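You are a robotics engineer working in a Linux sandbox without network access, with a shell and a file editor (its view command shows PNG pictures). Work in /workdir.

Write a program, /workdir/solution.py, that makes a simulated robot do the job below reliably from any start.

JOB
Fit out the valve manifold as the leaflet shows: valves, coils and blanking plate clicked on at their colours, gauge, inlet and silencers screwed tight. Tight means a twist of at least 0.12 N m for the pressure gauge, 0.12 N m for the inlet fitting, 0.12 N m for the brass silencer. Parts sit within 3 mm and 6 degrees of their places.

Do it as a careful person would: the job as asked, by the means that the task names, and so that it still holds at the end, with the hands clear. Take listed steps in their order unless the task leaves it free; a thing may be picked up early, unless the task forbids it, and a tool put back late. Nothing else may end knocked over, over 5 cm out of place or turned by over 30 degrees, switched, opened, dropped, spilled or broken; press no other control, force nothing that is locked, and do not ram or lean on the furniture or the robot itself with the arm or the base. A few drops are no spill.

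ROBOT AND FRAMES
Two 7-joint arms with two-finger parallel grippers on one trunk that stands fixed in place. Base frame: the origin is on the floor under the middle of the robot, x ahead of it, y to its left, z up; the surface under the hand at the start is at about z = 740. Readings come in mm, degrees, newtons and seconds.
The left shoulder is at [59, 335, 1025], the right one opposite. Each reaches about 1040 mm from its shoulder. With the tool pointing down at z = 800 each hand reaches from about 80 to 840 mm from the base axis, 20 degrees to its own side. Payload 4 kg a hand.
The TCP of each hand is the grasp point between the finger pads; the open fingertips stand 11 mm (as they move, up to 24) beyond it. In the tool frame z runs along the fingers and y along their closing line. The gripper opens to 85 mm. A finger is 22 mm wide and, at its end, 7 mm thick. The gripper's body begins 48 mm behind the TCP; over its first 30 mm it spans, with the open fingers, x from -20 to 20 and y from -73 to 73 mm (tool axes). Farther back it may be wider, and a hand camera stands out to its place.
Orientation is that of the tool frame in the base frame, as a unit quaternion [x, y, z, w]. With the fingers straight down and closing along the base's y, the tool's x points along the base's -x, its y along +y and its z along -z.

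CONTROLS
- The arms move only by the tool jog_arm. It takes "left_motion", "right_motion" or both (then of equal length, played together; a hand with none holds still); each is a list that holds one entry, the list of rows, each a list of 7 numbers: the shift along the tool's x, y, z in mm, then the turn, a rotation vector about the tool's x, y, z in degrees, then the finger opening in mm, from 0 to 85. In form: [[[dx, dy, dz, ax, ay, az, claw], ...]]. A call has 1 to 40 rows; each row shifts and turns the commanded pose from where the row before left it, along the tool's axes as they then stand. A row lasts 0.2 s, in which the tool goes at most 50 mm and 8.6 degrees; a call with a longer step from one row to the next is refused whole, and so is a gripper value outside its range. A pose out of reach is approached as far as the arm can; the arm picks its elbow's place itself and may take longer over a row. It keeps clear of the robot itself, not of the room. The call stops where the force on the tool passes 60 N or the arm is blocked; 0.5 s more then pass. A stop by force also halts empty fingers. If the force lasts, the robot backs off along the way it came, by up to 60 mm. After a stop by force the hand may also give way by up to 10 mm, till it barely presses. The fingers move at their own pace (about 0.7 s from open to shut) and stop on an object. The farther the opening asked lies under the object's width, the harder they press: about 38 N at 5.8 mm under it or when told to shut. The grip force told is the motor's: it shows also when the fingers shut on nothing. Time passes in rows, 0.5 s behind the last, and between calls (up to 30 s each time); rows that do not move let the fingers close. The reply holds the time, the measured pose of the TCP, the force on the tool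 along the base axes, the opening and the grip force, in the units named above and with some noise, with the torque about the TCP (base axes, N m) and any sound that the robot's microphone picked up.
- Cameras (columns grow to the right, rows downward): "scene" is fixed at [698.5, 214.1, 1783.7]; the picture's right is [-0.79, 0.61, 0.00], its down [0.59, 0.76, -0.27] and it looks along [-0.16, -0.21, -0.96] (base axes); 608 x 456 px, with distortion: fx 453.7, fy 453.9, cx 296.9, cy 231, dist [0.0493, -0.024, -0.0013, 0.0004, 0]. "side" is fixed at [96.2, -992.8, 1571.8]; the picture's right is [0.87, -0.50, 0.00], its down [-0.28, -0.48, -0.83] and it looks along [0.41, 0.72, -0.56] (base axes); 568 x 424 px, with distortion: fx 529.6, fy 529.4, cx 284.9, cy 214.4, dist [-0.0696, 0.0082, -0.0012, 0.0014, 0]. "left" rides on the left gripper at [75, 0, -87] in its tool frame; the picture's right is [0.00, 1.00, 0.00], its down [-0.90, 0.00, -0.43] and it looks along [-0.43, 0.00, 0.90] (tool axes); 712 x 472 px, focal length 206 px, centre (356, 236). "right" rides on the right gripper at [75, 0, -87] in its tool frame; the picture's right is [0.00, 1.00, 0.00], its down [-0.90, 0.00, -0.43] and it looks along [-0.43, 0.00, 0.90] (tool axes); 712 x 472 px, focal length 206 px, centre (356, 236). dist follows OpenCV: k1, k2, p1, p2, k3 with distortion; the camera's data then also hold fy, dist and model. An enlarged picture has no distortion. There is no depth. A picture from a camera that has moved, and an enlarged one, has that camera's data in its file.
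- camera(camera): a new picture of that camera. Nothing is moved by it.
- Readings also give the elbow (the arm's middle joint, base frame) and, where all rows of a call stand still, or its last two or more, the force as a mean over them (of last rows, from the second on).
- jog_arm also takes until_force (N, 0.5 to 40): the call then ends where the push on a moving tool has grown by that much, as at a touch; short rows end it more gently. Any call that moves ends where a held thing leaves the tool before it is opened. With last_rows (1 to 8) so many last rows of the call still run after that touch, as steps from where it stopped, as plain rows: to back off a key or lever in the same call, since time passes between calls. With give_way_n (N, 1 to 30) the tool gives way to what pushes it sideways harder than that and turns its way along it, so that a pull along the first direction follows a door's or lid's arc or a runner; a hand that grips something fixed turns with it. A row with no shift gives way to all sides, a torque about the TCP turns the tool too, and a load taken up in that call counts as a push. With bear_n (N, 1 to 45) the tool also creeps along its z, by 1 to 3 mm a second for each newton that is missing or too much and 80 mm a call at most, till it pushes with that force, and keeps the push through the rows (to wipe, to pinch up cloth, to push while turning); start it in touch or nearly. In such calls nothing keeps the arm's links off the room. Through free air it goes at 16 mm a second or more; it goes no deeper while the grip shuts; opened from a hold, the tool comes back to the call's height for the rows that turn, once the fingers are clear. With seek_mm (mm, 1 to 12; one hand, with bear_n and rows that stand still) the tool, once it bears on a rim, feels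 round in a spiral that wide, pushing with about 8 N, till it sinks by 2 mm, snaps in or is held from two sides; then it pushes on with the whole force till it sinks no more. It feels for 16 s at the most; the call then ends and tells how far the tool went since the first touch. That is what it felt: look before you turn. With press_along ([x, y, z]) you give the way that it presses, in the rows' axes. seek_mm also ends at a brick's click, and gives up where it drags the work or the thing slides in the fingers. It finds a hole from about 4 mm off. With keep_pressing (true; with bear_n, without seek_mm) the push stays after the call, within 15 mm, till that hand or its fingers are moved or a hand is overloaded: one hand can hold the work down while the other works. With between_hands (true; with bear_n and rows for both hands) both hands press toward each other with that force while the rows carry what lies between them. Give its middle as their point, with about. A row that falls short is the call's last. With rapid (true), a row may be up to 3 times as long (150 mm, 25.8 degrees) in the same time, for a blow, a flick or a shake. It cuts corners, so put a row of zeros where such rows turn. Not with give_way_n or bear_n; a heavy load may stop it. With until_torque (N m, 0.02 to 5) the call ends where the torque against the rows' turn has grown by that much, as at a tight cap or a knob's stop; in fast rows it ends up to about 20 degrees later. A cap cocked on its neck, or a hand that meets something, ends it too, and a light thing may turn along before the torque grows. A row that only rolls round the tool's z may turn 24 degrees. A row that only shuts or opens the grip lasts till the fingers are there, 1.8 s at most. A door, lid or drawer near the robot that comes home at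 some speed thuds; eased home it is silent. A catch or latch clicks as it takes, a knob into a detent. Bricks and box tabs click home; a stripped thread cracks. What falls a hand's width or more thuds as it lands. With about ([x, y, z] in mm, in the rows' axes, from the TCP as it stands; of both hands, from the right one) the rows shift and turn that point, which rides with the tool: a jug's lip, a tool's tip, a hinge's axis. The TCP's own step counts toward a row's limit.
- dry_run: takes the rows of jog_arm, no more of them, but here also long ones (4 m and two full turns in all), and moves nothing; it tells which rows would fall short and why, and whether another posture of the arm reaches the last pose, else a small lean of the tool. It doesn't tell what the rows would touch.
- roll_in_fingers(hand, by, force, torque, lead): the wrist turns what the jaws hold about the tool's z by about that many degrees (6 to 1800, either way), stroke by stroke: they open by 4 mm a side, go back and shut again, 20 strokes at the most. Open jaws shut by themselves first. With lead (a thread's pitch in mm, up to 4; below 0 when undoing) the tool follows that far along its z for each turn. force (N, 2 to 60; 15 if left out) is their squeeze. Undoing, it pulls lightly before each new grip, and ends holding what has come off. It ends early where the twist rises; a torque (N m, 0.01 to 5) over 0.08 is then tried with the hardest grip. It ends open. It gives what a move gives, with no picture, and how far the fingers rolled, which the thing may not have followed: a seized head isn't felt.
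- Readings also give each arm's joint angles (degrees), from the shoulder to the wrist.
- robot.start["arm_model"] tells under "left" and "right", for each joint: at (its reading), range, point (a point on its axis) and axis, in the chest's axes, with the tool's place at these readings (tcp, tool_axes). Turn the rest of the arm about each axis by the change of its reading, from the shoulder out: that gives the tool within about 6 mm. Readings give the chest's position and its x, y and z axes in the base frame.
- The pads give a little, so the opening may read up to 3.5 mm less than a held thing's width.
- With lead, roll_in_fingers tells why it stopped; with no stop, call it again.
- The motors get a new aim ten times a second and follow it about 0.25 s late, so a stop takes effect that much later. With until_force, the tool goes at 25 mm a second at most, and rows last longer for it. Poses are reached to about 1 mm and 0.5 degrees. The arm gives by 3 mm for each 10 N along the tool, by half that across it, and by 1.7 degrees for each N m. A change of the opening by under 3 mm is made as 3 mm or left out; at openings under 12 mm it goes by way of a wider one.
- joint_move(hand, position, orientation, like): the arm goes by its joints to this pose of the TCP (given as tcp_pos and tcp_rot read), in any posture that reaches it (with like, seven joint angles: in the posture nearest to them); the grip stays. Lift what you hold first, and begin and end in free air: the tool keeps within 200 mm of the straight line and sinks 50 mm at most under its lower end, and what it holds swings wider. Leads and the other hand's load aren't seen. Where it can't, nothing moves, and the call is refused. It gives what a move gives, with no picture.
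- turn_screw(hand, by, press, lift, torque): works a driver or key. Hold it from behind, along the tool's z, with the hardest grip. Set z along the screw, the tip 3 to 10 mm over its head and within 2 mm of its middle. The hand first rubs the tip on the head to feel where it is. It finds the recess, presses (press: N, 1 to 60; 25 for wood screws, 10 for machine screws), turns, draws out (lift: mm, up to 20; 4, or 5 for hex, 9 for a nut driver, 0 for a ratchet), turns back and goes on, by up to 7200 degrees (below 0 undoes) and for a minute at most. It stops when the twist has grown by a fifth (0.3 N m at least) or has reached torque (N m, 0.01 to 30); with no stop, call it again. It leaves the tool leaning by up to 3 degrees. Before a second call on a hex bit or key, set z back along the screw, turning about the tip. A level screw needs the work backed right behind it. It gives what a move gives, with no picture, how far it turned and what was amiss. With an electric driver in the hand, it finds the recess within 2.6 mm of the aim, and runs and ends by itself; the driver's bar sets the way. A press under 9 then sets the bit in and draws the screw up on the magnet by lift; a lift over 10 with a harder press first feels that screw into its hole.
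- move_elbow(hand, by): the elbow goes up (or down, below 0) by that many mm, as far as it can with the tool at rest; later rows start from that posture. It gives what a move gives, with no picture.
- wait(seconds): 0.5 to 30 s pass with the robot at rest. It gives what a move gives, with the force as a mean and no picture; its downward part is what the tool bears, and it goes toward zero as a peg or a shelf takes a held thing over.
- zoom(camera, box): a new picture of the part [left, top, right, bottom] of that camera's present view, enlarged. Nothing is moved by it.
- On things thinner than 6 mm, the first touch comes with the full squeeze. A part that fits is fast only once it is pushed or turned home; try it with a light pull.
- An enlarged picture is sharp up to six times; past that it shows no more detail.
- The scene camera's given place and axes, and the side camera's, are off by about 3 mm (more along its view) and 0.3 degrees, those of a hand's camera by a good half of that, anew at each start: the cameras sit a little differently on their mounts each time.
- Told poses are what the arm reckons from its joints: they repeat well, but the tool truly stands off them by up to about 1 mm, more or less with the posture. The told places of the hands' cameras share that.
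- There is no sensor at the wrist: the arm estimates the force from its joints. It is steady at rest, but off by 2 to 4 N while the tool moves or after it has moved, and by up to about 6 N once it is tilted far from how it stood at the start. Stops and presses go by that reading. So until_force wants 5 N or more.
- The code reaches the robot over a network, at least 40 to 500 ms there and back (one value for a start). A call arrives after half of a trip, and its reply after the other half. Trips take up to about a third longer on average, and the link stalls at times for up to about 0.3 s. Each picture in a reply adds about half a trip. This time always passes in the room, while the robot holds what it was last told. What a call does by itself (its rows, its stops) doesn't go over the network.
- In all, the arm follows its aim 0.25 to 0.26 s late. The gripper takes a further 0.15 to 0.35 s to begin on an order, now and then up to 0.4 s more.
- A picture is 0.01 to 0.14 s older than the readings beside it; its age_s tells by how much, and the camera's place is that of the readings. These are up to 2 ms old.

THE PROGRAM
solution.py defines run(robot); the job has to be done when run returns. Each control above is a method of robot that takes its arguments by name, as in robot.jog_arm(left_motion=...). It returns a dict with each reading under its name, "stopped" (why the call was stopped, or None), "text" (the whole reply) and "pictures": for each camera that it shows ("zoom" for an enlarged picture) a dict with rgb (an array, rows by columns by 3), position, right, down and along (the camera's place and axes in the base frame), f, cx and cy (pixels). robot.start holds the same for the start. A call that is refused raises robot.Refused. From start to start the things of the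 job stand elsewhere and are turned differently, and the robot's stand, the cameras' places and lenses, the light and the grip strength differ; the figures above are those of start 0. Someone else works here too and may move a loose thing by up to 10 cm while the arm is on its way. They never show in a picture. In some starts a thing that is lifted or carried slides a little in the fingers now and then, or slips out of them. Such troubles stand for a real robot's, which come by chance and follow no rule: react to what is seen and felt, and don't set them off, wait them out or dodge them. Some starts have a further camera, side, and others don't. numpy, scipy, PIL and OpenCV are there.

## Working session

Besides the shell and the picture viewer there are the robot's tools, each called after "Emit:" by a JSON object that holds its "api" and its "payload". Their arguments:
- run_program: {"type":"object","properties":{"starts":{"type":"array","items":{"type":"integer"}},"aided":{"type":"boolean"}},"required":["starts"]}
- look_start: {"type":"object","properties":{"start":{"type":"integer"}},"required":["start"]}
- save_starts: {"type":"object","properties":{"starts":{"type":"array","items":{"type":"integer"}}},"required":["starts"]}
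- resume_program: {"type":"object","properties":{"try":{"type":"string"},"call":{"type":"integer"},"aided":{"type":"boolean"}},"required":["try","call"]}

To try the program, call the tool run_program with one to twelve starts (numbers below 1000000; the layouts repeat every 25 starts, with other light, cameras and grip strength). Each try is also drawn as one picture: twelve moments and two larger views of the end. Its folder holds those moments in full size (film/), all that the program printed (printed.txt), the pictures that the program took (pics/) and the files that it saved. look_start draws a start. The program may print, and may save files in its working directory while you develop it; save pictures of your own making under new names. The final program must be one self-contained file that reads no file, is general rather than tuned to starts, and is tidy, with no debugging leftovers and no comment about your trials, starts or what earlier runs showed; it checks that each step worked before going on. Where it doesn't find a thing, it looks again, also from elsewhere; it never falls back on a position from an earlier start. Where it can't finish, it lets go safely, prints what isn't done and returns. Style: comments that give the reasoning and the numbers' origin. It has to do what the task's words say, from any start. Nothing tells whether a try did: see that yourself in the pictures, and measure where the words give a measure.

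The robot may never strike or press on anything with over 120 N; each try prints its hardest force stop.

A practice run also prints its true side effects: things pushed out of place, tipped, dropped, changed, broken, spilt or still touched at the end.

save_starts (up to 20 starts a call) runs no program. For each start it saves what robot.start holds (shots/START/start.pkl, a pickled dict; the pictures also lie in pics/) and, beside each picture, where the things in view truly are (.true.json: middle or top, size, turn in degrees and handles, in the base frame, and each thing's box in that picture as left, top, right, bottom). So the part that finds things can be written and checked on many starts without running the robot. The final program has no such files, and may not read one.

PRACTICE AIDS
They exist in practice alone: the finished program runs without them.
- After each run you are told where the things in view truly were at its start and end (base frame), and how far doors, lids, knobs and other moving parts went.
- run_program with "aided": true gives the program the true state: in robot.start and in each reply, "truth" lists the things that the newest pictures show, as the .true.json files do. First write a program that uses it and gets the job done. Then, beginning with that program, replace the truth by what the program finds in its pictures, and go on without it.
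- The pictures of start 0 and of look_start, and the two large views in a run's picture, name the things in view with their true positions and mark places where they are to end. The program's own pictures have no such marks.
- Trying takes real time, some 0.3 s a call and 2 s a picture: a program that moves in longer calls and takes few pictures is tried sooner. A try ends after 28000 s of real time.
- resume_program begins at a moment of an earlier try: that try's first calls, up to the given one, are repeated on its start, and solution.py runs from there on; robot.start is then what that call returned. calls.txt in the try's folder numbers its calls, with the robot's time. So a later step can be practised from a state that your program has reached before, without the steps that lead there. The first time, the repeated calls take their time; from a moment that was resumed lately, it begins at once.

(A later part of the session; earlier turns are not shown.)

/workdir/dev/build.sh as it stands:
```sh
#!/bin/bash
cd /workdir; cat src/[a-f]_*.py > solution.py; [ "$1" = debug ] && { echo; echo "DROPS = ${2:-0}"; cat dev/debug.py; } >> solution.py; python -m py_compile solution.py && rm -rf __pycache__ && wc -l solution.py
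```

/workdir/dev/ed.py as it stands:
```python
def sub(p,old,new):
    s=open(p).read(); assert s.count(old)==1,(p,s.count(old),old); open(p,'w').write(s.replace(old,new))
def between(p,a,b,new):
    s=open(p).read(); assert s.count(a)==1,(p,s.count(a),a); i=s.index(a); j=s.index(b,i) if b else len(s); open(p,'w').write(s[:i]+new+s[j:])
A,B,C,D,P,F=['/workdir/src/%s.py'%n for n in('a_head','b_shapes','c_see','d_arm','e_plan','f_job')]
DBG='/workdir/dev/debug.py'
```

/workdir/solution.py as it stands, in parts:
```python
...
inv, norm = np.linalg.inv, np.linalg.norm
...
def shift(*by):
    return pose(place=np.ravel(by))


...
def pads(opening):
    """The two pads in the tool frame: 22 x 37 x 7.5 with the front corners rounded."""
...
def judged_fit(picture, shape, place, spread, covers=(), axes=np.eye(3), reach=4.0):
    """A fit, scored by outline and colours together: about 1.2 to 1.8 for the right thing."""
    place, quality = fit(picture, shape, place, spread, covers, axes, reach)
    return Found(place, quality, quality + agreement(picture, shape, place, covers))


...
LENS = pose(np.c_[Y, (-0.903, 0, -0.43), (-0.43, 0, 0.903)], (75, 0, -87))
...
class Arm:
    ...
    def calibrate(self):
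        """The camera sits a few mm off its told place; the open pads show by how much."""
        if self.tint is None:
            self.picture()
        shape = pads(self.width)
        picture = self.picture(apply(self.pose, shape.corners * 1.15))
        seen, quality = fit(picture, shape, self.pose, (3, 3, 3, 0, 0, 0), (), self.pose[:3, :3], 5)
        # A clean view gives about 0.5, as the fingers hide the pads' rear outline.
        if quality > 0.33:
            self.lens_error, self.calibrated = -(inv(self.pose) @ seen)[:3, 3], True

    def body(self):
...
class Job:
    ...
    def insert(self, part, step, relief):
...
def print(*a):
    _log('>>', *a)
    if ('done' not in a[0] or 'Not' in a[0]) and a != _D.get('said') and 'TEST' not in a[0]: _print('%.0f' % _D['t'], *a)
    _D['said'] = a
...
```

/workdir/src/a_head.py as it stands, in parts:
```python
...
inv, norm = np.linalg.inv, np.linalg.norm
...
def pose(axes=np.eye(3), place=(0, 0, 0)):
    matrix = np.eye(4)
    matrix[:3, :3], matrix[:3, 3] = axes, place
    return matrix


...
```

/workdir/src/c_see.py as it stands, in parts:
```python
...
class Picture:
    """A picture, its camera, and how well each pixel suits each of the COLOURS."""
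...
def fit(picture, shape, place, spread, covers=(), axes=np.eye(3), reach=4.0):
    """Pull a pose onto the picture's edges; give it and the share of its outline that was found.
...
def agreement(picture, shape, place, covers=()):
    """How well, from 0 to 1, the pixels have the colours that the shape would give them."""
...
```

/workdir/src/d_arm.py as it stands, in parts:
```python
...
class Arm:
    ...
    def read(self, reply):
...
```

View /workdir/v/c68.png

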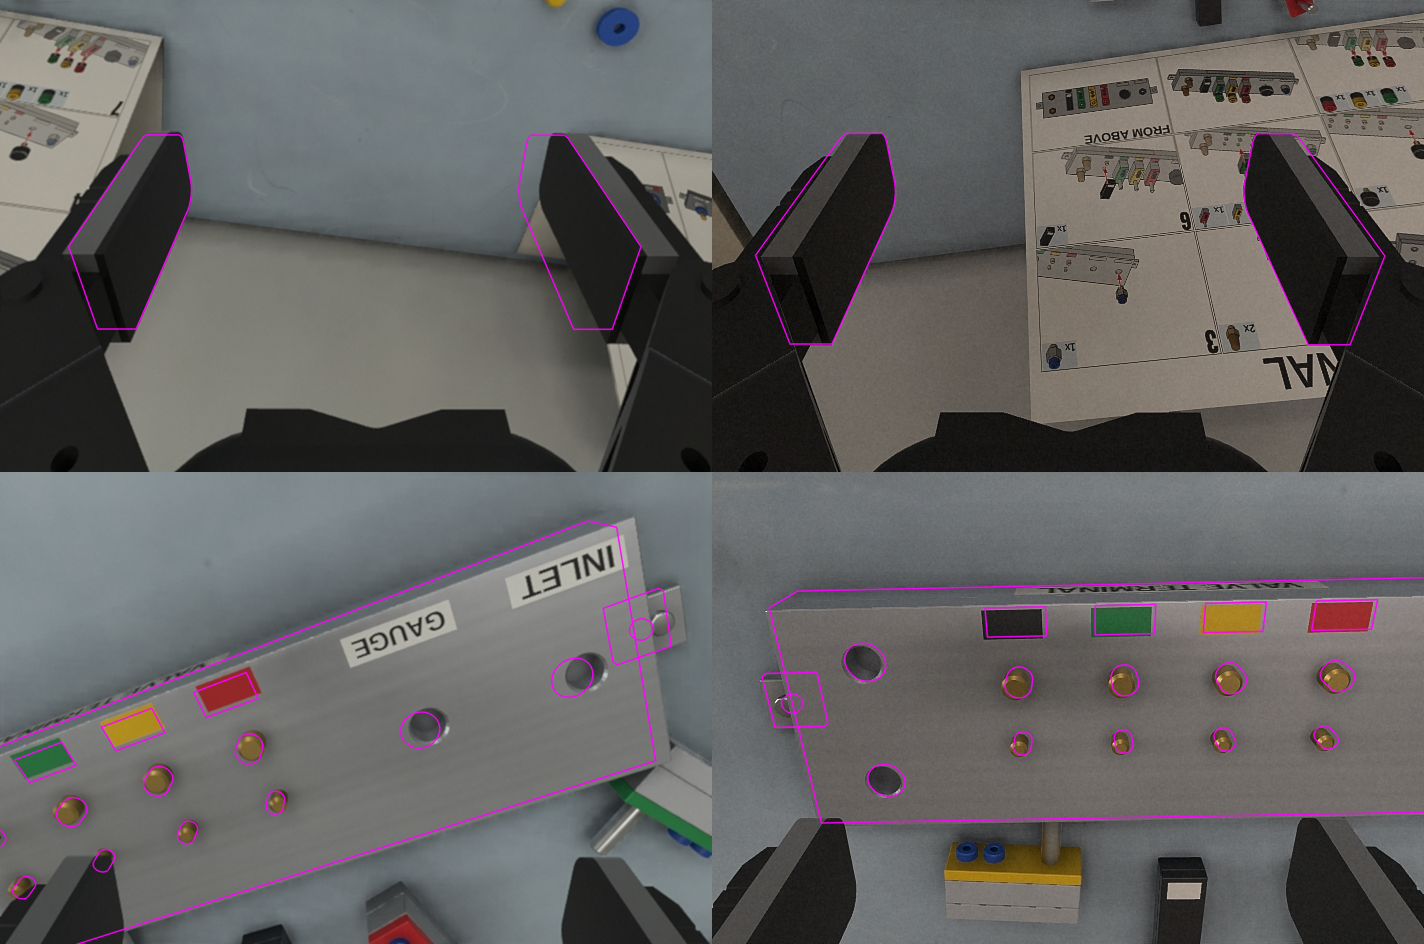

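```bash
cd /workdir; sed -n '/^def fit(/,/^Found/p' src/c_see.py; cat > dev/t42.py <<'EOF'
import sys, glob, pickle, cv2, numpy as np, os
sys.path.insert(0,'/workdir')
cv2.setNumThreads(1)
import solution as S
from multiprocessing import Pool
np.set_printoptions(precision=1, suppress=True, linewidth=200)
def cal(p):
    rgb=cv2.imdecode(p['png'],1)
    pic=S.Picture(rgb,p['eye'],p['focal'],p['centre'],p['tint'])
    shape=S.pads(p['width']); T=p['tool']
    out=[]
    for d in (0,-12,-8,-4,4,8,12):
        seen,q=S.fit(pic,shape,T@S.shift(S.LENS[:3,2]*d),(3,3,3,0,0,0),(),T[:3,:3],5)
        out.append((q,-(S.inv(T)@seen)[:3,3],d))
    b=max(out,key=lambda o:o[0])
    return '%.2f %s | best %.2f %s d%d | '%(out[0][0],out[0][1],*b)+' '.join('%.2f'%o[0] for o in out)
def one(f):
    P=pickle.load(open(f,'rb'))[:4]; out=[]
    for p in P:
        if abs(p['focal']-483)<12 and p['tool'][2,3]>1100:
            out.append('%s %s '%(f.split('/')[1],p['side'][0])+cal(p))
    return out
fs=['runs/037_start68/pics.pkl']+[f for f in sorted(glob.glob('runs/03[46]_*/pics.pkl')) if '036_start68' not in f]
with Pool(os.cpu_count()) as pool:
    for o in pool.imap(one,fs): print('\n'.join(o),flush=True)
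EOF
time timeout 200 python dev/t42.py
```

```text
def fit(picture, shape, place, spread, covers=(), axes=np.eye(3), reach=4.0):
    """Pull a pose onto the picture's edges; give it and the share of its outline that was found.

    `spread` tells how far the pose may be off: three shifts and three turns along `axes`.
    `covers` are bodies that may hide the thing.
    """
    hidden = cv2.dilate(picture.paint(covers), np.ones((7, 7), np.uint8))
    stiffness = np.diag(1 / np.square(np.maximum(spread, 1e-3)))
    total, quality = np.zeros(6), 0.0
    for share in (1, 1, 0.6, 0.4, 0.25, 0.15, 0.15):
        points, normals, inner, outer = edge_points(picture, shape, place, hidden)
        if len(points) < 10:
            return place, 0.0
        scale = picture.scale(points.mean(0))
        window = max(reach * share * scale, 2.0)
        offsets, strength = find_edges(picture, points, normals, inner, outer, window)
        middle = apply(place, shape.middle)
        motions = [*axes.T, *(np.radians(np.cross(axis, points - middle)) for axis in axes.T)]
        pixels = picture.project(points)
        slopes = np.array([((picture.project(points + 0.1 * motion) - pixels) * normals).sum(1) / 0.1
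                           for motion in motions]).T
        step = np.zeros(6)
        for _ in range(5):
            misses = offsets - slopes @ step
            weights = strength / (1 + np.square(misses / (0.4 * window))) ** 2
            # Neighbouring points err together, so each counts as good to only 0.5 mm.
            weighted = slopes.T * weights / (0.5 * scale) ** 2
            step = np.linalg.solve(weighted @ slopes + stiffness, weighted @ offsets - stiffness @ total)
        total += step
        place = shift(axes @ step[:3]) @ about(middle, turn(axes @ step[3:])) @ place
        quality = np.mean(strength / (1 + (misses / max(0.5 * scale, 1.0)) ** 4))
    return place, quality


def agreement(picture, shape, place, covers=()):
    """How well, from 0 to 1, the pixels have the colours that the shape would give them."""
    drawing = picture.paint([(shape, place)]) * (picture.paint(covers) == 0)
    areas = [picture.suits[colour][drawing == colour] for colour in np.unique(drawing[drawing > 0])]
    # By the root of its area, so that a small label or collar counts too.
    weights = [np.sqrt(area.size) for area in areas]
    return np.average([area.mean() for area in areas], weights=weights) if areas else 0.0


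Found = namedtuple("Found", "place quality score")
037_start68 l 0.44 [1.9 0.4 0.1] | best 0.47 [-3.  -2.   6.1] d-4 | 0.44 0.47 0.47 0.47 0.44 0.28 0.28
037_start68 r 0.51 [-2.   0.2  5. ] | best 0.51 [-2.   0.2  5. ] d-4 | 0.51 0.51 0.51 0.51 0.33 0.38 0.38
034_start10 l 0.51 [-1.7  0.   0.9] | best 0.51 [-1.7  0.   1. ] d-8 | 0.51 0.51 0.51 0.51 0.51 0.36 0.36
034_start10 r 0.52 [ 0.9 -0.7 -2.5] | best 0.52 [ 1.  -0.7 -2.5] d8 | 0.52 0.27 0.52 0.52 0.52 0.52 0.48
034_start106 l 0.49 [-1.7 -1.8  1.9] | best 0.49 [-1.7 -1.8  1.9] d-4 | 0.49 0.49 0.49 0.49 0.44 0.44 0.44
034_start106 r 0.50 [ 1.4  0.  -2.1] | best 0.50 [ 1.4  0.  -2.1] d-4 | 0.50 0.50 0.50 0.50 0.50 0.50 0.29
034_start113 l 0.51 [-3.   0.8  3.6] | best 0.51 [-3.   0.8  3.6] d-8 | 0.51 0.51 0.51 0.51 0.48 0.37 0.37
034_start113 r 0.49 [-1.7  1.5  2.8] | best 0.49 [-1.8  1.5  2.9] d-12 | 0.49 0.49 0.49 0.48 0.44 0.44 0.40
034_start13 l 0.49 [ 2.3 -1.4  0.2] | best 0.49 [ 2.3 -1.4  0.2] d0 | 0.49 0.49 0.49 0.49 0.49 0.31 0.31
034_start13 r 0.47 [-0.2  0.5  0. ] | best 0.47 [-0.2  0.5  0.1] d-8 | 0.47 0.34 0.47 0.47 0.46 0.43 0.40
034_start138 l 0.51 [-1.3 -0.5  2.2] | best 0.51 [-1.3 -0.5  2.2] d0 | 0.51 0.51 0.51 0.51 0.51 0.38 0.38
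034_start138 r 0.49 [-1.7  1.5  0.4] | best 0.49 [-1.7  1.5  0.4] d-4 | 0.49 0.26 0.49 0.49 0.45 0.45 0.40
034_start32 l 0.50 [-1.8 -0.9  1.4] | best 0.50 [-1.8 -0.9  1.5] d-8 | 0.50 0.50 0.50 0.50 0.46 0.46 0.40
034_start32 r 0.49 [ 0.1 -1.7 -2.3] | best 0.50 [ 0.1 -1.7 -2.4] d4 | 0.49 0.29 0.49 0.49 0.50 0.46 0.46
034_start43 l 0.49 [ 1.5 -0.4 -1.7] | best 0.49 [ 1.5 -0.4 -1.7] d-8 | 0.49 0.49 0.49 0.49 0.49 0.49 0.27
034_start43 r 0.51 [-1.4  1.  -3.2] | best 0.51 [-1.4  1.  -3.2] d-4 | 0.51 0.29 0.26 0.51 0.51 0.46 0.45
034_start92 l 0.52 [-0.5  0.6  1.3] | best 0.52 [-0.5  0.6  1.3] d4 | 0.52 0.52 0.52 0.52 0.52 0.47 0.39
034_start92 r 0.50 [-1.4 -1.1  2.2] | best 0.50 [-1.5 -1.1  2.3] d-12 | 0.50 0.50 0.50 0.50 0.45 0.45 0.41
036_start1014 l 0.48 [-0.5  1.9  0.7] | best 0.48 [-0.5  1.9  0.7] d-8 | 0.48 0.48 0.48 0.48 0.46 0.47 0.47
036_start1014 r 0.51 [-0.7 -3.  -2.3] | best 0.51 [-0.7 -3.  -2.3] d-4 | 0.51 0.29 0.29 0.51 0.47 0.47 0.47
036_start113 l 0.52 [-3.1  0.8  3.7] | best 0.52 [-3.1  0.8  3.7] d0 | 0.52 0.52 0.52 0.52 0.48 0.37 0.37
036_start113 r 0.49 [-1.5  2.   2.3] | best 0.49 [-1.5  2.   2.4] d-4 | 0.49 0.49 0.49 0.49 0.44 0.44 0.27
036_start2015 l 0.51 [-0.8  0.4  0.5] | best 0.51 [-0.9  0.4  0.6] d-4 | 0.51 0.51 0.51 0.51 0.51 0.47 0.39
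036_start2015 r 0.50 [ 0.1 -2.  -2.2] | best 0.50 [ 0.1 -2.  -2.2] d4 | 0.50 0.27 0.50 0.50 0.50 0.45 0.45
036_start3016 l 0.51 [-2.2 -0.6  0.3] | best 0.51 [-2.2 -0.6  0.2] d4 | 0.51 0.50 0.51 0.51 0.51 0.44 0.36
036_start3016 r 0.51 [-0.5  2.6  0.7] | best 0.51 [-0.5  2.6  0.7] d0 | 0.51 0.50 0.51 0.51 0.45 0.45 0.45
036_start39 l 0.48 [-0.7  1.   0.1] | best 0.48 [-0.8  1.   0.1] d-12 | 0.48 0.48 0.48 0.48 0.48 0.47 0.37
036_start39 r 0.51 [-2.2 -0.7  1.4] | best 0.51 [-2.2 -0.7  1.5] d-12 | 0.51 0.51 0.51 0.51 0.46 0.38 0.38
036_start40 l 0.51 [-1.3  1.   2.9] | best 0.51 [-1.3  1.   2.9] d-12 | 0.51 0.51 0.51 0.51 0.46 0.46 0.40
036_start40 r 0.51 [-0.4  1.9  0.9] | best 0.51 [-0.4  1.9  0.9] d0 | 0.51 0.51 0.51 0.51 0.46 0.46 0.46
036_start4004 l 0.51 [ 1.3 -0.2 -0.9] | best 0.51 [ 1.3 -0.2 -1. ] d4 | 0.51 0.51 0.51 0.51 0.51 0.51 0.33
036_start4004 r 0.52 [-1.3 -0.6 -1. ] | best 0.52 [-1.2 -0.6 -1.1] d4 | 0.52 0.24 0.52 0.52 0.52 0.46 0.36
036_start41 l 0.47 [-2.5 -0.6 -0.6] | best 0.47 [-2.5 -0.6 -0.6] d0 | 0.47 0.24 0.46 0.47 0.47 0.44 0.37
036_start41 r 0.50 [2.6 0.1 1.9] | best 0.50 [2.6 0.1 1.9] d-4 | 0.50 0.50 0.50 0.50 0.50 0.30 0.30
036_start5012 l 0.50 [-1.   2.   0.4] | best 0.50 [-1.   2.   0.4] d-8 | 0.50 0.28 0.50 0.50 0.45 0.45 0.45
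036_start5012 r 0.50 [ 0.2 -0.7 -1.3] | best 0.50 [ 0.2 -0.7 -1.3] d4 | 0.50 0.24 0.50 0.50 0.50 0.44 0.36
036_start63 l 0.50 [-0.5 -0.2  1.2] | best 0.50 [-0.5 -0.2  1.2] d0 | 0.50 0.50 0.50 0.50 0.50 0.31 0.39
036_start63 r 0.48 [ 2.3  1.6 -1.2] | best 0.48 [ 2.3  1.6 -1.1] d-4 | 0.48 0.25 0.48 0.48 0.48 0.30 0.44
036_start67 l 0.51 [-0.9  0.5 -2.6] | best 0.51 [-1.   0.5 -2.6] d-4 | 0.51 0.27 0.51 0.51 0.51 0.51 0.36
036_start67 r 0.50 [-1.3  0.  -0.7] | best 0.51 [-1.3  0.  -0.6] d-4 | 0.50 0.24 0.51 0.51 0.50 0.44 0.38
real	0m13.032s
user	0m21.534s
sys	0m2.022s
```

```bash
cd /workdir; sed -n 193,202p src/c_see.py; python - <<'EOF'
s=open('dev/t42.py').read()
s=s.replace("        out.append((q,","        q+=S.agreement(pic,shape,seen)\n        out.append((q,")
s=s.replace("' '.join('%.2f'%o[0] for o in out)","' '.join('%.2f%s'%(o[0],'*' if np.linalg.norm(o[1]-b[1])<0.6 else ' ') for o in out)")
s=s.replace("(0,-12,-8,-4,4,8,12)","(0,-9,-6,-3,3,6,9)")
open('dev/t43.py','w').write(s)
EOF
timeout 200 python dev/t43.py | cut -c1-150
```

```text
Found = namedtuple("Found", "place quality score")
NOT_FOUND = Found(None, 0.0, 0.0)


def judged_fit(picture, shape, place, spread, covers=(), axes=np.eye(3), reach=4.0):
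    """A fit, scored by outline and colours together: about 1.2 to 1.8 for the right thing."""
    place, quality = fit(picture, shape, place, spread, covers, axes, reach)
    return Found(place, quality, quality + agreement(picture, shape, place, covers))


037_start68 l 1.22 [1.9 0.4 0.1] | best 1.28 [-3.  -2.   6.1] d-9 | 1.22  1.28* 1.28* 1.22  1.22  1.22  0.98 
037_start68 r 1.29 [-2.   0.2  5. ] | best 1.29 [-2.   0.2  5. ] d-3 | 1.29* 1.29* 1.29* 1.29* 1.04  1.10  1.10 
034_start10 l 1.33 [-1.7  0.   0.9] | best 1.34 [-1.7  0.   1. ] d-9 | 1.33* 1.34* 1.33* 1.33* 1.33* 1.33* 1.10 
034_start10 r 1.32 [ 0.9 -0.7 -2.5] | best 1.32 [ 0.9 -0.7 -2.4] d-6 | 1.32* 1.08  1.32* 1.32* 1.32* 1.32* 1.32*
034_start106 l 1.25 [-1.7 -1.8  1.9] | best 1.25 [-1.7 -1.8  1.9] d-3 | 1.25* 1.25* 1.25* 1.25* 1.15  1.15  1.15 
034_start106 r 1.31 [ 1.4  0.  -2.1] | best 1.31 [ 1.4  0.  -2. ] d-9 | 1.31* 1.31* 1.31* 1.31* 1.31* 1.30* 1.30*
034_start113 l 1.35 [-3.   0.8  3.6] | best 1.35 [-3.   0.8  3.6] d-9 | 1.35* 1.35* 1.35* 1.35* 1.25  1.11  1.11 
034_start113 r 1.30 [-1.7  1.5  2.8] | best 1.30 [-1.8  1.5  2.8] d-9 | 1.30* 1.30* 1.30* 1.30* 1.19  1.19  1.19 
034_start13 l 1.30 [ 2.3 -1.4  0.2] | best 1.30 [ 2.3 -1.4  0.2] d0 | 1.30* 1.30* 1.30* 1.30* 1.30* 1.30* 1.01 
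034_start13 r 1.24 [-0.2  0.5  0. ] | best 1.24 [-0.2  0.5  0.1] d-9 | 1.24* 1.24* 1.24* 1.24* 1.24* 1.24* 1.15 
034_start138 l 1.34 [-1.3 -0.5  2.2] | best 1.34 [-1.3 -0.5  2.3] d-9 | 1.34* 1.34* 1.34* 1.34* 1.34* 1.19  1.12 
034_start138 r 1.29 [-1.7  1.5  0.4] | best 1.29 [-1.7  1.5  0.4] d-6 | 1.29* 1.29* 1.29* 1.29* 1.29* 1.19  1.20 
034_start32 l 1.29 [-1.8 -0.9  1.4] | best 1.29 [-1.8 -0.9  1.5] d-9 | 1.29* 1.29* 1.29* 1.29* 1.29* 1.20  1.15 
034_start32 r 1.26 [ 0.1 -1.7 -2.3] | best 1.26 [ 0.1 -1.7 -2.4] d3 | 1.26* 1.05  1.26* 1.26* 1.26* 1.26* 1.16 
034_start43 l 1.31 [ 1.5 -0.4 -1.7] | best 1.31 [ 1.5 -0.4 -1.7] d-6 | 1.31* 1.31* 1.31* 1.31* 1.31* 1.31* 1.31*
034_start43 r 1.31 [-1.4  1.  -3.2] | best 1.31 [-1.4  1.  -3.2] d-6 | 1.31* 1.11  1.31* 1.31* 1.31* 1.31* 1.17 
034_start92 l 1.32 [-0.5  0.6  1.3] | best 1.32 [-0.5  0.6  1.3] d3 | 1.32* 1.32* 1.32* 1.32* 1.32* 1.20  1.20 
034_start92 r 1.29 [-1.4 -1.1  2.2] | best 1.29 [-1.5 -1.1  2.2] d-9 | 1.29* 1.29* 1.29* 1.29* 1.21  1.21  1.17 
036_start1014 l 1.24 [-0.5  1.9  0.7] | best 1.24 [-0.5  1.9  0.7] d-9 | 1.24* 1.24* 1.24* 1.24* 1.24* 1.18  1.18 
036_start1014 r 1.24 [-0.7 -3.  -2.3] | best 1.24 [-0.7 -3.  -2.3] d-6 | 1.24* 1.03  1.24* 1.24* 1.16  1.16  1.16 
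036_start113 l 1.36 [-3.1  0.8  3.7] | best 1.36 [-3.1  0.8  3.7] d0 | 1.36* 1.36* 1.36* 1.36* 1.25  1.25  1.11 
036_start113 r 1.31 [-1.5  2.   2.3] | best 1.31 [-1.5  2.   2.4] d-6 | 1.31* 1.30* 1.31* 1.30* 1.20  1.20  1.20 
036_start2015 l 1.33 [-0.8  0.4  0.5] | best 1.34 [-0.9  0.4  0.6] d-3 | 1.33* 1.33* 1.33* 1.34* 1.33* 1.33* 1.12 
036_start2015 r 1.27 [ 0.1 -2.  -2.2] | best 1.27 [ 0.1 -2.  -2.2] d-9 | 1.27* 1.27* 1.27* 1.27* 1.27* 1.16  1.16 
036_start3016 l 1.32 [-2.2 -0.6  0.3] | best 1.32 [-2.2 -0.6  0.3] d-3 | 1.32* 1.32* 1.32* 1.32* 1.32* 1.19  1.09 
036_start3016 r 1.31 [-0.5  2.6  0.7] | best 1.31 [-0.5  2.6  0.8] d-9 | 1.31* 1.31* 1.31* 1.31* 1.17  1.17  1.17 
036_start39 l 1.28 [-0.7  1.   0.1] | best 1.28 [-0.8  1.   0.1] d-6 | 1.28* 1.28* 1.28* 1.28* 1.28* 1.21  1.21 
036_start39 r 1.31 [-2.2 -0.7  1.4] | best 1.31 [-2.2 -0.7  1.5] d-9 | 1.31* 1.31* 1.31* 1.31* 1.31* 1.21  1.11 
036_start40 l 1.28 [-1.3  1.   2.9] | best 1.28 [-1.3  1.   2.9] d-6 | 1.28* 1.28* 1.28* 1.28* 1.28* 1.17  1.10 
036_start40 r 1.31 [-0.4  1.9  0.9] | best 1.31 [-0.4  1.9  0.9] d0 | 1.31* 1.30* 1.30* 1.30* 1.30* 1.20  1.20 
036_start4004 l 1.34 [ 1.3 -0.2 -0.9] | best 1.34 [ 1.3 -0.2 -0.9] d0 | 1.34* 1.34* 1.34* 1.34* 1.34* 1.34* 1.34*
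036_start4004 r 1.35 [-1.3 -0.6 -1. ] | best 1.35 [-1.3 -0.6 -1. ] d-6 | 1.35* 1.35* 1.35* 1.35* 1.35* 1.35* 1.22 
036_start41 l 1.29 [-2.5 -0.6 -0.6] | best 1.29 [-2.5 -0.6  0.1] d-3 | 1.29  1.28* 1.28* 1.29* 1.28  1.19  1.10 
036_start41 r 1.26 [2.6 0.1 1.9] | best 1.27 [2.6 0.1 1.9] d-6 | 1.26* 1.26* 1.27* 1.26* 1.26* 0.96  0.96 
036_start5012 l 1.23 [-1.   2.   0.4] | best 1.23 [-1.   2.1  0.4] d-9 | 1.23* 1.23* 1.23* 1.23* 1.13  1.13  1.13 
036_start5012 r 1.30 [ 0.2 -0.7 -1.3] | best 1.30 [ 0.2 -0.7 -1.3] d3 | 1.30* 1.30* 1.30* 1.30* 1.30* 1.30* 1.18 
036_start63 l 1.31 [-0.5 -0.2  1.2] | best 1.31 [-0.5 -0.2  1.2] d-6 | 1.31* 1.30* 1.31* 1.31* 1.30* 1.30* 1.11 
036_start63 r 1.29 [ 2.3  1.6 -1.2] | best 1.29 [ 2.3  1.6 -1.1] d-3 | 1.29* 1.29* 1.29* 1.29* 1.29* 1.29* 1.01 
036_start67 l 1.33 [-0.9  0.5 -2.6] | best 1.33 [-1.   0.5 -2.6] d-3 | 1.33* 1.19  1.33* 1.33* 1.33* 1.33* 1.21 
036_start67 r 1.33 [-1.3  0.  -0.7] | best 1.33 [-1.3  0.  -0.6] d-9 | 1.33* 1.33* 1.33* 1.33* 1.33* 1.33* 1.13 
```

```bash
cd /workdir; python - <<'EOF'
import sys; sys.path.insert(0,'dev')
from ed import *
sub(D, """        seen, quality = fit(picture, shape, self.pose, (3, 3, 3, 0, 0, 0), (), self.pose[:3, :3], 5)
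        # A clean view gives about 0.5, as the fingers hide the pads' rear outline.
        if quality > 0.33:
            self.lens_error, self.calibrated = -(inv(self.pose) @ seen)[:3, 3], True
""", """        # From too far off a fit settles on one pad alone, so it is begun from all round.
        seen = max((judged_fit(picture, shape, self.pose @ shift(LENS[:3, :3] @ (across, 0, along)),
                               (3, 3, 3, 0, 0, 0), (), self.pose[:3, :3], 5)
                    for across, along in product((-3, 0, 3), (-8, -4, 0, 4, 8))),
                   key=lambda found: found.score)
        # A clean view gives about 0.5, as the fingers hide the pads' rear outline.
        if seen.quality > 0.4:
            self.lens_error, self.calibrated = -(inv(self.pose) @ seen.place)[:3, 3], True
""")
EOF
dev/build.sh; awk 'length>110' solution.py; cat > dev/t44.py <<'EOF'
import sys, glob, pickle, cv2, numpy as np, os, types
sys.path.insert(0,'/workdir')
cv2.setNumThreads(1)
import solution as S
from multiprocessing import Pool
np.set_printoptions(precision=1, suppress=True, linewidth=200)
def cal(p):
    pic=S.Picture(cv2.imdecode(p['png'],1),p['eye'],p['focal'],p['centre'],p['tint'])
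    a=types.SimpleNamespace(tint=1,width=p['width'],pose=p['tool'],picture=lambda *x:pic,lens_error=None,calibrated=False)
    S.Arm.calibrate(a); return '%s %s'%(a.lens_error,a.calibrated)
def one(f):
    P=pickle.load(open(f,'rb'))[:4]
    return f.split('/')[1]+' '+' '.join(cal(p) for p in P if abs(p['focal']-483)<12 and p['tool'][2,3]>1100)
fs=['runs/037_start68/pics.pkl']+[f for f in sorted(glob.glob('runs/03[46]_*/pics.pkl')) if '036_start68' not in f]
with Pool(os.cpu_count()) as pool:
    for o in pool.imap(one,fs): print(o,flush=True)
EOF
timeout 200 python dev/t44.py; rm -rf __pycache__; sed -n 1,60p src/a_head.py
```

```text
1687 solution.py
037_start68 [-3.  -2.   6.1] True [-2.   0.2  5. ] True
034_start10 [-1.7  0.   1. ] True [ 0.9 -0.7 -2.4] True
034_start106 [-1.8 -1.9  1.9] True [ 1.4  0.  -2.1] True
034_start113 [-3.   0.8  3.6] True [-1.8  1.5  2.8] True
034_start13 [ 2.3 -1.4  0.2] True [-0.2  0.5  0.1] True
034_start138 [-1.3 -0.5  2.3] True [-1.7  1.5  0.4] True
034_start32 [-1.8 -0.9  1.5] True [ 0.1 -1.7 -2.4] True
034_start43 [ 1.5 -0.4 -1.7] True [-1.5  1.  -3.2] True
034_start92 [-0.5  0.6  1.3] True [-1.5 -1.1  2.2] True
036_start1014 [-0.5  1.9  0.7] True [-0.7 -3.  -2.3] True
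036_start113 [-3.1  0.8  3.7] True [-1.5  2.   2.4] True
036_start2015 [-0.9  0.4  0.6] True [ 0.1 -2.  -2.2] True
036_start3016 [-2.2 -0.6  0.3] True [-0.5  2.6  0.8] True
036_start39 [-0.7  1.   0.1] True [-2.2 -0.7  1.4] True
036_start40 [-1.3  1.   2.9] True [-0.4  1.9  0.9] True
036_start4004 [ 1.3 -0.2 -1. ] True [-1.3 -0.6 -1. ] True
036_start41 [-2.5 -0.6 -0.6] True [2.6 0.1 1.9] True
036_start5012 [-1.   2.1  0.4] True [ 0.2 -0.7 -1.3] True
036_start63 [-0.5 -0.2  1.2] True [ 2.3  1.6 -1.1] True
036_start67 [-1.   0.5 -2.6] True [-1.3  0.  -0.6] True
"""Fit out the valve manifold.

Each part is found in the hand cameras' pictures by matching a small solid model, carried to its
seat (by way of a free spot on the table where it has to be turned or handed over), and then
screwed tight or pressed until it clicks. Lengths are in mm, angles in degrees, forces in N.
"""
import re
from collections import Counter, namedtuple
from contextlib import contextmanager, suppress
from dataclasses import dataclass, field
from functools import cache
from itertools import product

import cv2
import numpy as np
from scipy.spatial.distance import cdist
from scipy.spatial.transform import Rotation

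X, Y, Z = np.eye(3)
inv, norm = np.linalg.inv, np.linalg.norm


class Setback(Exception):
    """A step did not work out; the hand is empty and the step may be tried again."""
    tries = 1       # how many of a part's tries it uses up


class Impasse(Setback):
    """A setback that another try is unlikely to mend."""
    tries = 5


# ------------------------------------------------------------------ poses, as 4 x 4 matrices

def unit(v):
    return np.asarray(v, float) / norm(v, axis=-1, keepdims=True)


def pose(axes=np.eye(3), place=(0, 0, 0)):
    matrix = np.eye(4)
    matrix[:3, :3], matrix[:3, 3] = axes, place
    return matrix


def shift(*by):
    return pose(place=np.ravel(by))


def turn(vector):
    return pose(Rotation.from_rotvec(vector, degrees=True).as_matrix())


def turn_of(matrix):
    return Rotation.from_matrix(matrix[..., :3, :3]).as_rotvec(degrees=True)


def swing(source, target):
    """The shortest turn that takes one direction to another."""
    return pose(Rotation.align_vectors([target], [source])[0].as_matrix())
```

```bash
cd /workdir; for d in runs/03[0-6]_*; do echo "$d $(tail -1 $d/calls.txt | cut -c1-40) | $(wc -l < $d/printed.txt) | $(tail -1 $d/printed.txt | cut -c1-60)"; done; sed -n '/    def read/,/    def grip/p;/    def call/,/^$/p' src/d_arm.py | head -70
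```

```text
runs/030_start13 71 142.1 s dry_run | 45 | every row is in reach
runs/031_start13 4 39.5 s joint_move | 4 | usual 39.5 [441.9, 318.2, 1088.0] [-16.3, 11.1, -22.7, 87.2,
runs/032_start13 9 55.9 s joint_move | 4 | usual 55.9 [590.2, 260.3, 1119.5] [-7.9, 36.5, -38.8, 48.0, 
runs/034_start10 525 1228.6 s jog_arm | 4 | t 1229 calls 525 pics 81 cpu 157
runs/034_start106 731 1701.1 s jog_arm | 8 | t 1701 calls 731 pics 147 cpu 352
runs/034_start113 980 2850.1 s jog_arm | 18 | t 2850 calls 980 pics 174 cpu 518
runs/034_start13 543 1410.4 s jog_arm | 4 | t 1410 calls 543 pics 83 cpu 192
runs/034_start138 493 1307.5 s jog_arm | 2 | t 1308 calls 493 pics 61 cpu 108
runs/034_start32 551 1299.7 s jog_arm | 3 | t 1300 calls 551 pics 78 cpu 161
runs/034_start43 519 1301.5 s jog_arm | 3 | t 1302 calls 519 pics 70 cpu 168
runs/034_start92 613 1459.9 s jog_arm | 4 | t 1460 calls 613 pics 103 cpu 266
runs/035_start113 544 2448.3 s jog_arm | 18 | t 2448 calls 394 pics 64 cpu 231
runs/036_start1014 541 1360.1 s jog_arm | 3 | t 1360 calls 541 pics 76 cpu 224
runs/036_start113 607 1662.4 s jog_arm | 5 | t 1662 calls 607 pics 97 cpu 302
runs/036_start2015 513 1211.0 s jog_arm | 2 | t 1211 calls 513 pics 65 cpu 173
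runs/036_start3016 525 1361.4 s jog_arm | 2 | t 1361 calls 525 pics 82 cpu 221
runs/036_start39 543 1429.7 s jog_arm | 3 | t 1430 calls 543 pics 76 cpu 233
runs/036_start40 549 1369.8 s jog_arm | 4 | t 1370 calls 549 pics 86 cpu 280
runs/036_start4004 584 1594.1 s jog_arm | 4 | t 1594 calls 584 pics 86 cpu 233
runs/036_start41 624 1479.5 s jog_arm | 4 | t 1480 calls 624 pics 94 cpu 289
runs/036_start5012 520 1395.5 s jog_arm | 2 | t 1396 calls 520 pics 64 cpu 184
runs/036_start63 541 1498.7 s jog_arm | 3 | t 1499 calls 541 pics 77 cpu 231
runs/036_start67 770 2022.0 s jog_arm | 5 | t 2022 calls 770 pics 157 cpu 635
runs/036_start68 2357 7532.5 s jog_arm | 19 | t 7532 calls 2357 pics 916 cpu 5185
    def read(self, reply):
        def reading(name):
            return np.array(reply[f"{self.side}_{name}"], float)

        self.pose = pose(Rotation.from_quat(reading("tcp_rot")).as_matrix(), reading("tcp_pos"))
        self.force, self.width = reading("contact_force"), float(reading("width"))
        self.elbow, self.joints = reading("elbow"), reading("joint angles")
        self.clicked |= "snap" in str(reply.get("heard"))
        self.popped |= "pop" in str(reply.get("heard"))
        return reply

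    def call(self, control, **arguments):
    def call(self, control, **arguments):
        try:
        try:
            return self.read(getattr(self.robot, control)(**arguments))
            return self.read(getattr(self.robot, control)(**arguments))
        except self.robot.Refused as refusal:
        except self.robot.Refused as refusal:
            raise Setback(f"{control} was refused: {refusal}") from refusal
            raise Setback(f"{control} was refused: {refusal}") from refusal


    def posture(self, tools):
        """Where elbow and wrist are at these poses: the elbow keeps up and 20 degrees outward."""
        wrist = tools[..., :3, 3] - WRIST * tools[..., :3, 2]
        length = norm(wrist - self.shoulder, axis=-1, keepdims=True)
        ahead, lean = (wrist - self.shoulder) / length, Z + 0.35 * self.outward
        along = (UPPER_ARM ** 2 - FOREARM ** 2 + length ** 2) / (2 * length)
        aside = unit(lean - ahead * (ahead @ lean)[..., None])
        out = np.sqrt(np.maximum(UPPER_ARM ** 2 - along ** 2, 0))
        return self.shoulder + ahead * along + aside * out, wrist

    def wrist_angles(self, tools):
        """The wrist's bend and its roll about the tool's z, which ends at +-175."""
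        elbow, wrist = self.posture(tools)
        forearm, fingers = unit(wrist - elbow), tools[..., :3, 2]
        hinge = np.cross(fingers, forearm) * np.copysign(1, self.joints[5])
        bend = np.arctan2(norm(hinge, axis=-1), (forearm * fingers).sum(-1))
        roll = np.arctan2((hinge * tools[..., :3, 0]).sum(-1), (hinge * tools[..., :3, 1]).sum(-1))
        return np.degrees(bend), np.degrees(roll)

    def strain(self, tools):
        """How near these poses are to the arm's limits; endless where it can't get there."""
        wrist = self.posture(tools)[1]
        length = norm(wrist - self.shoulder, axis=-1)
        bend, roll = self.wrist_angles(tools)
        return (0.5 * ramp(length, 670, 726) + 0.5 * ramp(-length, -380, -300)
                + 0.5 * ramp(bend, 90, 110) + ramp(-bend, -45, -18)     # a straight wrist may flip
                + 0.6 * ramp(abs(roll), 115, 160)
                + ramp(-wrist[..., 0], -350, -230)                      # clear of the trunk
                + ramp(-wrist @ self.outward, -50, 480))                # and little across it

    def untwist(self):
        """Shoulder and wrist can each hold a pose in a mirrored way, where their joints soon end.

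        Undoing that swings the hand by up to 200 mm, so it has to be empty and high up.
        """
        if min(self.joints[[1, 5]]) < 0:
            roll = self.joints[6] - np.copysign(180, self.joints[6]) * (self.joints[5] < 0)
            with suppress(Setback):     # most poses can be reached all the same
                self.call("joint_move", hand=self.side, position=self.pose[:3, 3].tolist(),
                          orientation=Rotation.from_matrix(self.pose[:3, :3]).as_quat().tolist(),
                          like=[*USUAL, float(roll)])

    def motion(self, poses):
        rows = [[*step[:3, 3].tolist(), *turn_of(step).tolist(), float(self.claw)]
                for step in (inv(a) @ b for a, b in zip(poses, poses[1:]))]
        return {f"{self.side}_motion": [rows]}
```

Emit:
{"api": "run_program", "payload": {"starts": [19,20]}}

```text
start 19: the program ran to its end; ended at 1648 s after 697 calls; force stops 0; side effects: none; picture: runs/038_start19/film.png
truly, at the start (base frame, mm): inlet fitting middle [731.0, 171.0, 751.0], turned -21.0 degrees; pressure gauge middle [602.0, 252.0, 759.0], turned -162.0 degrees; brass silencer middle [392.0, 173.0, 750.0], turned -109.0 degrees; brass silencer middle [337.0, 99.0, 750.0], turned 137.0 degrees; red valve middle [694.0, -112.0, 769.0], turned -102.0 degrees; yellow valve middle [635.0, -218.0, 769.0], turned -15.0 degrees; green valve middle [690.0, -41.0, 751.0], turned -84.0 degrees; blanking plate middle [707.0, -240.0, 748.0], turned 92.0 degrees; red coil middle [660.0, -327.0, 753.0], turned -58.0 degrees; yellow coil middle [454.0, -315.0, 753.0], turned -174.0 degrees; green coil middle [388.0, -311.0, 753.0], turned -108.0 degrees
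truly, at the end (base frame, mm): inlet fitting middle [567.0, 35.0, 776.0], turned -151.0 degrees; pressure gauge middle [567.0, -25.0, 779.0], turned -88.0 degrees; brass silencer middle [541.0, -268.0, 781.0], turned 75.0 degrees; brass silencer middle [593.0, -268.0, 781.0], turned -30.0 degrees; red valve middle [567.0, -90.0, 797.0], turned -90.0 degrees; yellow valve middle [567.0, -130.0, 797.0], turned -90.0 degrees; green valve middle [567.0, -170.0, 797.0], turned -90.0 degrees; blanking plate middle [567.0, -210.0, 776.0], turned -90.0 degrees; red coil middle [584.0, -90.0, 811.0], turned -16.0 degrees; yellow coil middle [584.0, -130.0, 811.0], turned 89.0 degrees; green coil middle [584.0, -170.0, 811.0], turned 155.0 degrees; rod end middle [497.0, 465.0, 748.0], turned -90.0 degrees; blue cap middle [497.0, 540.0, 745.0], turned -90.0 degrees; rod end middle [567.0, 465.0, 748.0], turned -90.0 degrees; blue cap middle [577.0, 540.0, 745.0], turned -90.0 degrees; rod end middle [637.0, 465.0, 748.0], turned -90.0 degrees
rear silencer: it slipped out of the fingers
rear silencer: done
front silencer: done
inlet fitting: it slipped out of the fingers
inlet fitting: done
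pressure gauge: done
red valve: done
yellow valve: done
green valve: done
blanking plate: it slipped out of the fingers
blanking plate: it is the wrong way round
blanking plate: done
red coil: done
yellow coil: done
green coil: done
The manifold is fitted out.

start 20: the program ran to its end; ended at 1303 s after 532 calls; force stops 0; side effects: none; picture: runs/038_start20/film.png
truly, at the start (base frame, mm): inlet fitting middle [541.0, 218.0, 751.0], turned -81.0 degrees; pressure gauge middle [620.0, 443.0, 759.0], turned -141.0 degrees; brass silencer middle [392.0, 314.0, 750.0], turned -108.0 degrees; brass silencer middle [473.0, 167.0, 750.0], turned -165.0 degrees; red valve middle [752.0, 98.0, 769.0], turned -93.0 degrees; yellow valve middle [780.0, -66.0, 751.0], turned -55.0 degrees; green valve middle [735.0, 202.0, 751.0], turned 159.0 degrees; blanking plate middle [772.0, 12.0, 748.0], turned 99.0 degrees; red coil middle [704.0, -209.0, 753.0], turned 104.0 degrees; yellow coil middle [540.0, -126.0, 753.0], turned -85.0 degrees; green coil middle [772.0, -198.0, 753.0], turned 66.0 degrees
truly, at the end (base frame, mm): inlet fitting middle [617.0, 235.0, 776.0], turned 75.0 degrees; pressure gauge middle [617.0, 175.0, 779.0], turned -157.0 degrees; brass silencer middle [591.0, -68.0, 781.0], turned 75.0 degrees; brass silencer middle [643.0, -68.0, 781.0], turned 75.0 degrees; red valve middle [617.0, 110.0, 797.0], turned -90.0 degrees; yellow valve middle [617.0, 70.0, 797.0], turned -90.0 degrees; green valve middle [617.0, 30.0, 797.0], turned -90.0 degrees; blanking plate middle [617.0, -10.0, 776.0], turned -90.0 degrees; red coil middle [634.0, 110.0, 811.0], turned -152.0 degrees; yellow coil middle [634.0,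 70.0, 811.0], turned -150.0 degrees; green coil middle [634.0, 30.0, 811.0], turned 159.0 degrees; green gear shaft middle [597.0, -667.0, 788.0], turned -90.0 degrees; rod end middle [547.0, 665.0, 748.0], turned -90.0 degrees; rod end middle [617.0, 665.0, 748.0], turned -90.0 degrees; blue cap middle [547.0, 740.0, 745.0], turned -90.0 degrees
rear silencer: done
front silencer: done
inlet fitting: done
pressure gauge: done
red valve: done
yellow valve: done
green valve: done
blanking plate: done
red coil: done
yellow coil: done
green coil: done
The manifold is fitted out.
```

View /workdir/runs/038_start19/film.png

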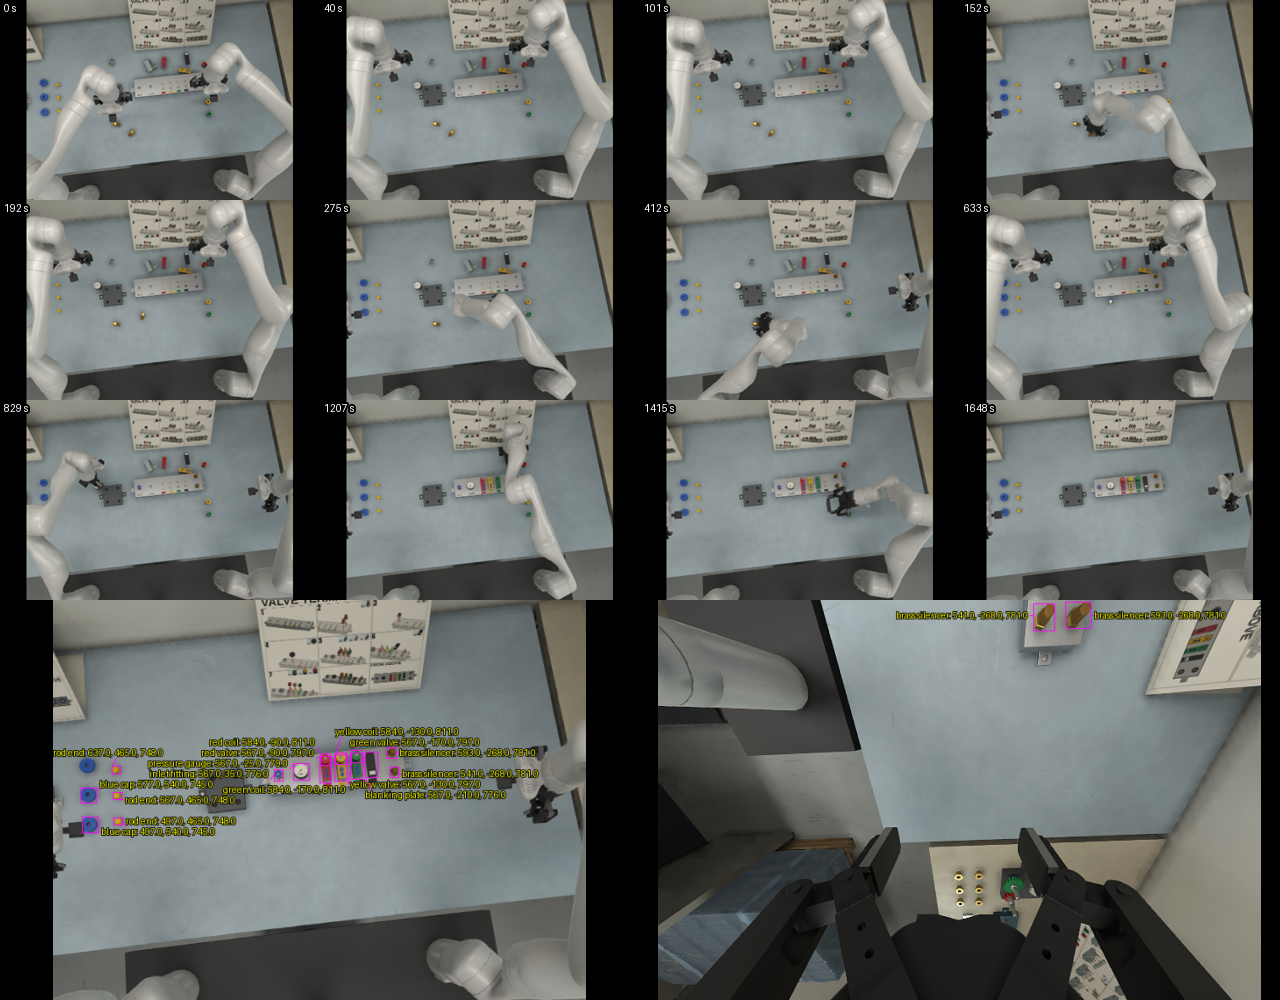

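```bash
cd /workdir; cp solution.py dev/solution_v038.py; ls runs | sed 's/.*_start//' | sort -n | uniq | tr '\n' ' '; ls shots | tr '\n' ' '; ps aux --sort=-%cpu | head -5 | cut -c1-160
```

```text
0 1 2 3 4 5 6 7 8 9 10 11 12 13 14 15 16 17 18 19 20 25 28 32 35 39 40 41 43 63 67 68 92 100 104 106 109 113 125 138 158 160 183 186 200 1014 2015 3016 4004 5012 0 1 10 100 101 102 103 104 105 106 107 108 109 11 110 111 112 113 12 125 126 127 128 129 130 131 132 133 134 135 136 137 138 150 151 152 153 154 155 156 157 158 159 160 161 162 175 176 177 178 179 180 181 182 183 184 185 186 187 2 200 201 202 203 204 205 206 207 3 31 32 38 39 4 40 41 42 43 5 56 6 63 64 65 66 67 68 7 8 88 9 92 93 USER       PID %CPU %MEM    VSZ   RSS TTY      STAT START   TIME COMMAND
root      8248  0.5  0.0      0     0 ?        I    14:22   2:27 [kdamond.0]
root         1  0.4  0.3  68084 15708 ?        S<Ll 00:26   5:55 /process_api --firecracker-init --addr 0.0.0.0:2024 --max-ws-buffer-size 32768 --block-local-co
root     10664  0.0  0.0      0     0 ?        I    22:04   0:00 [kworker/0:2-cgroup_release]
```

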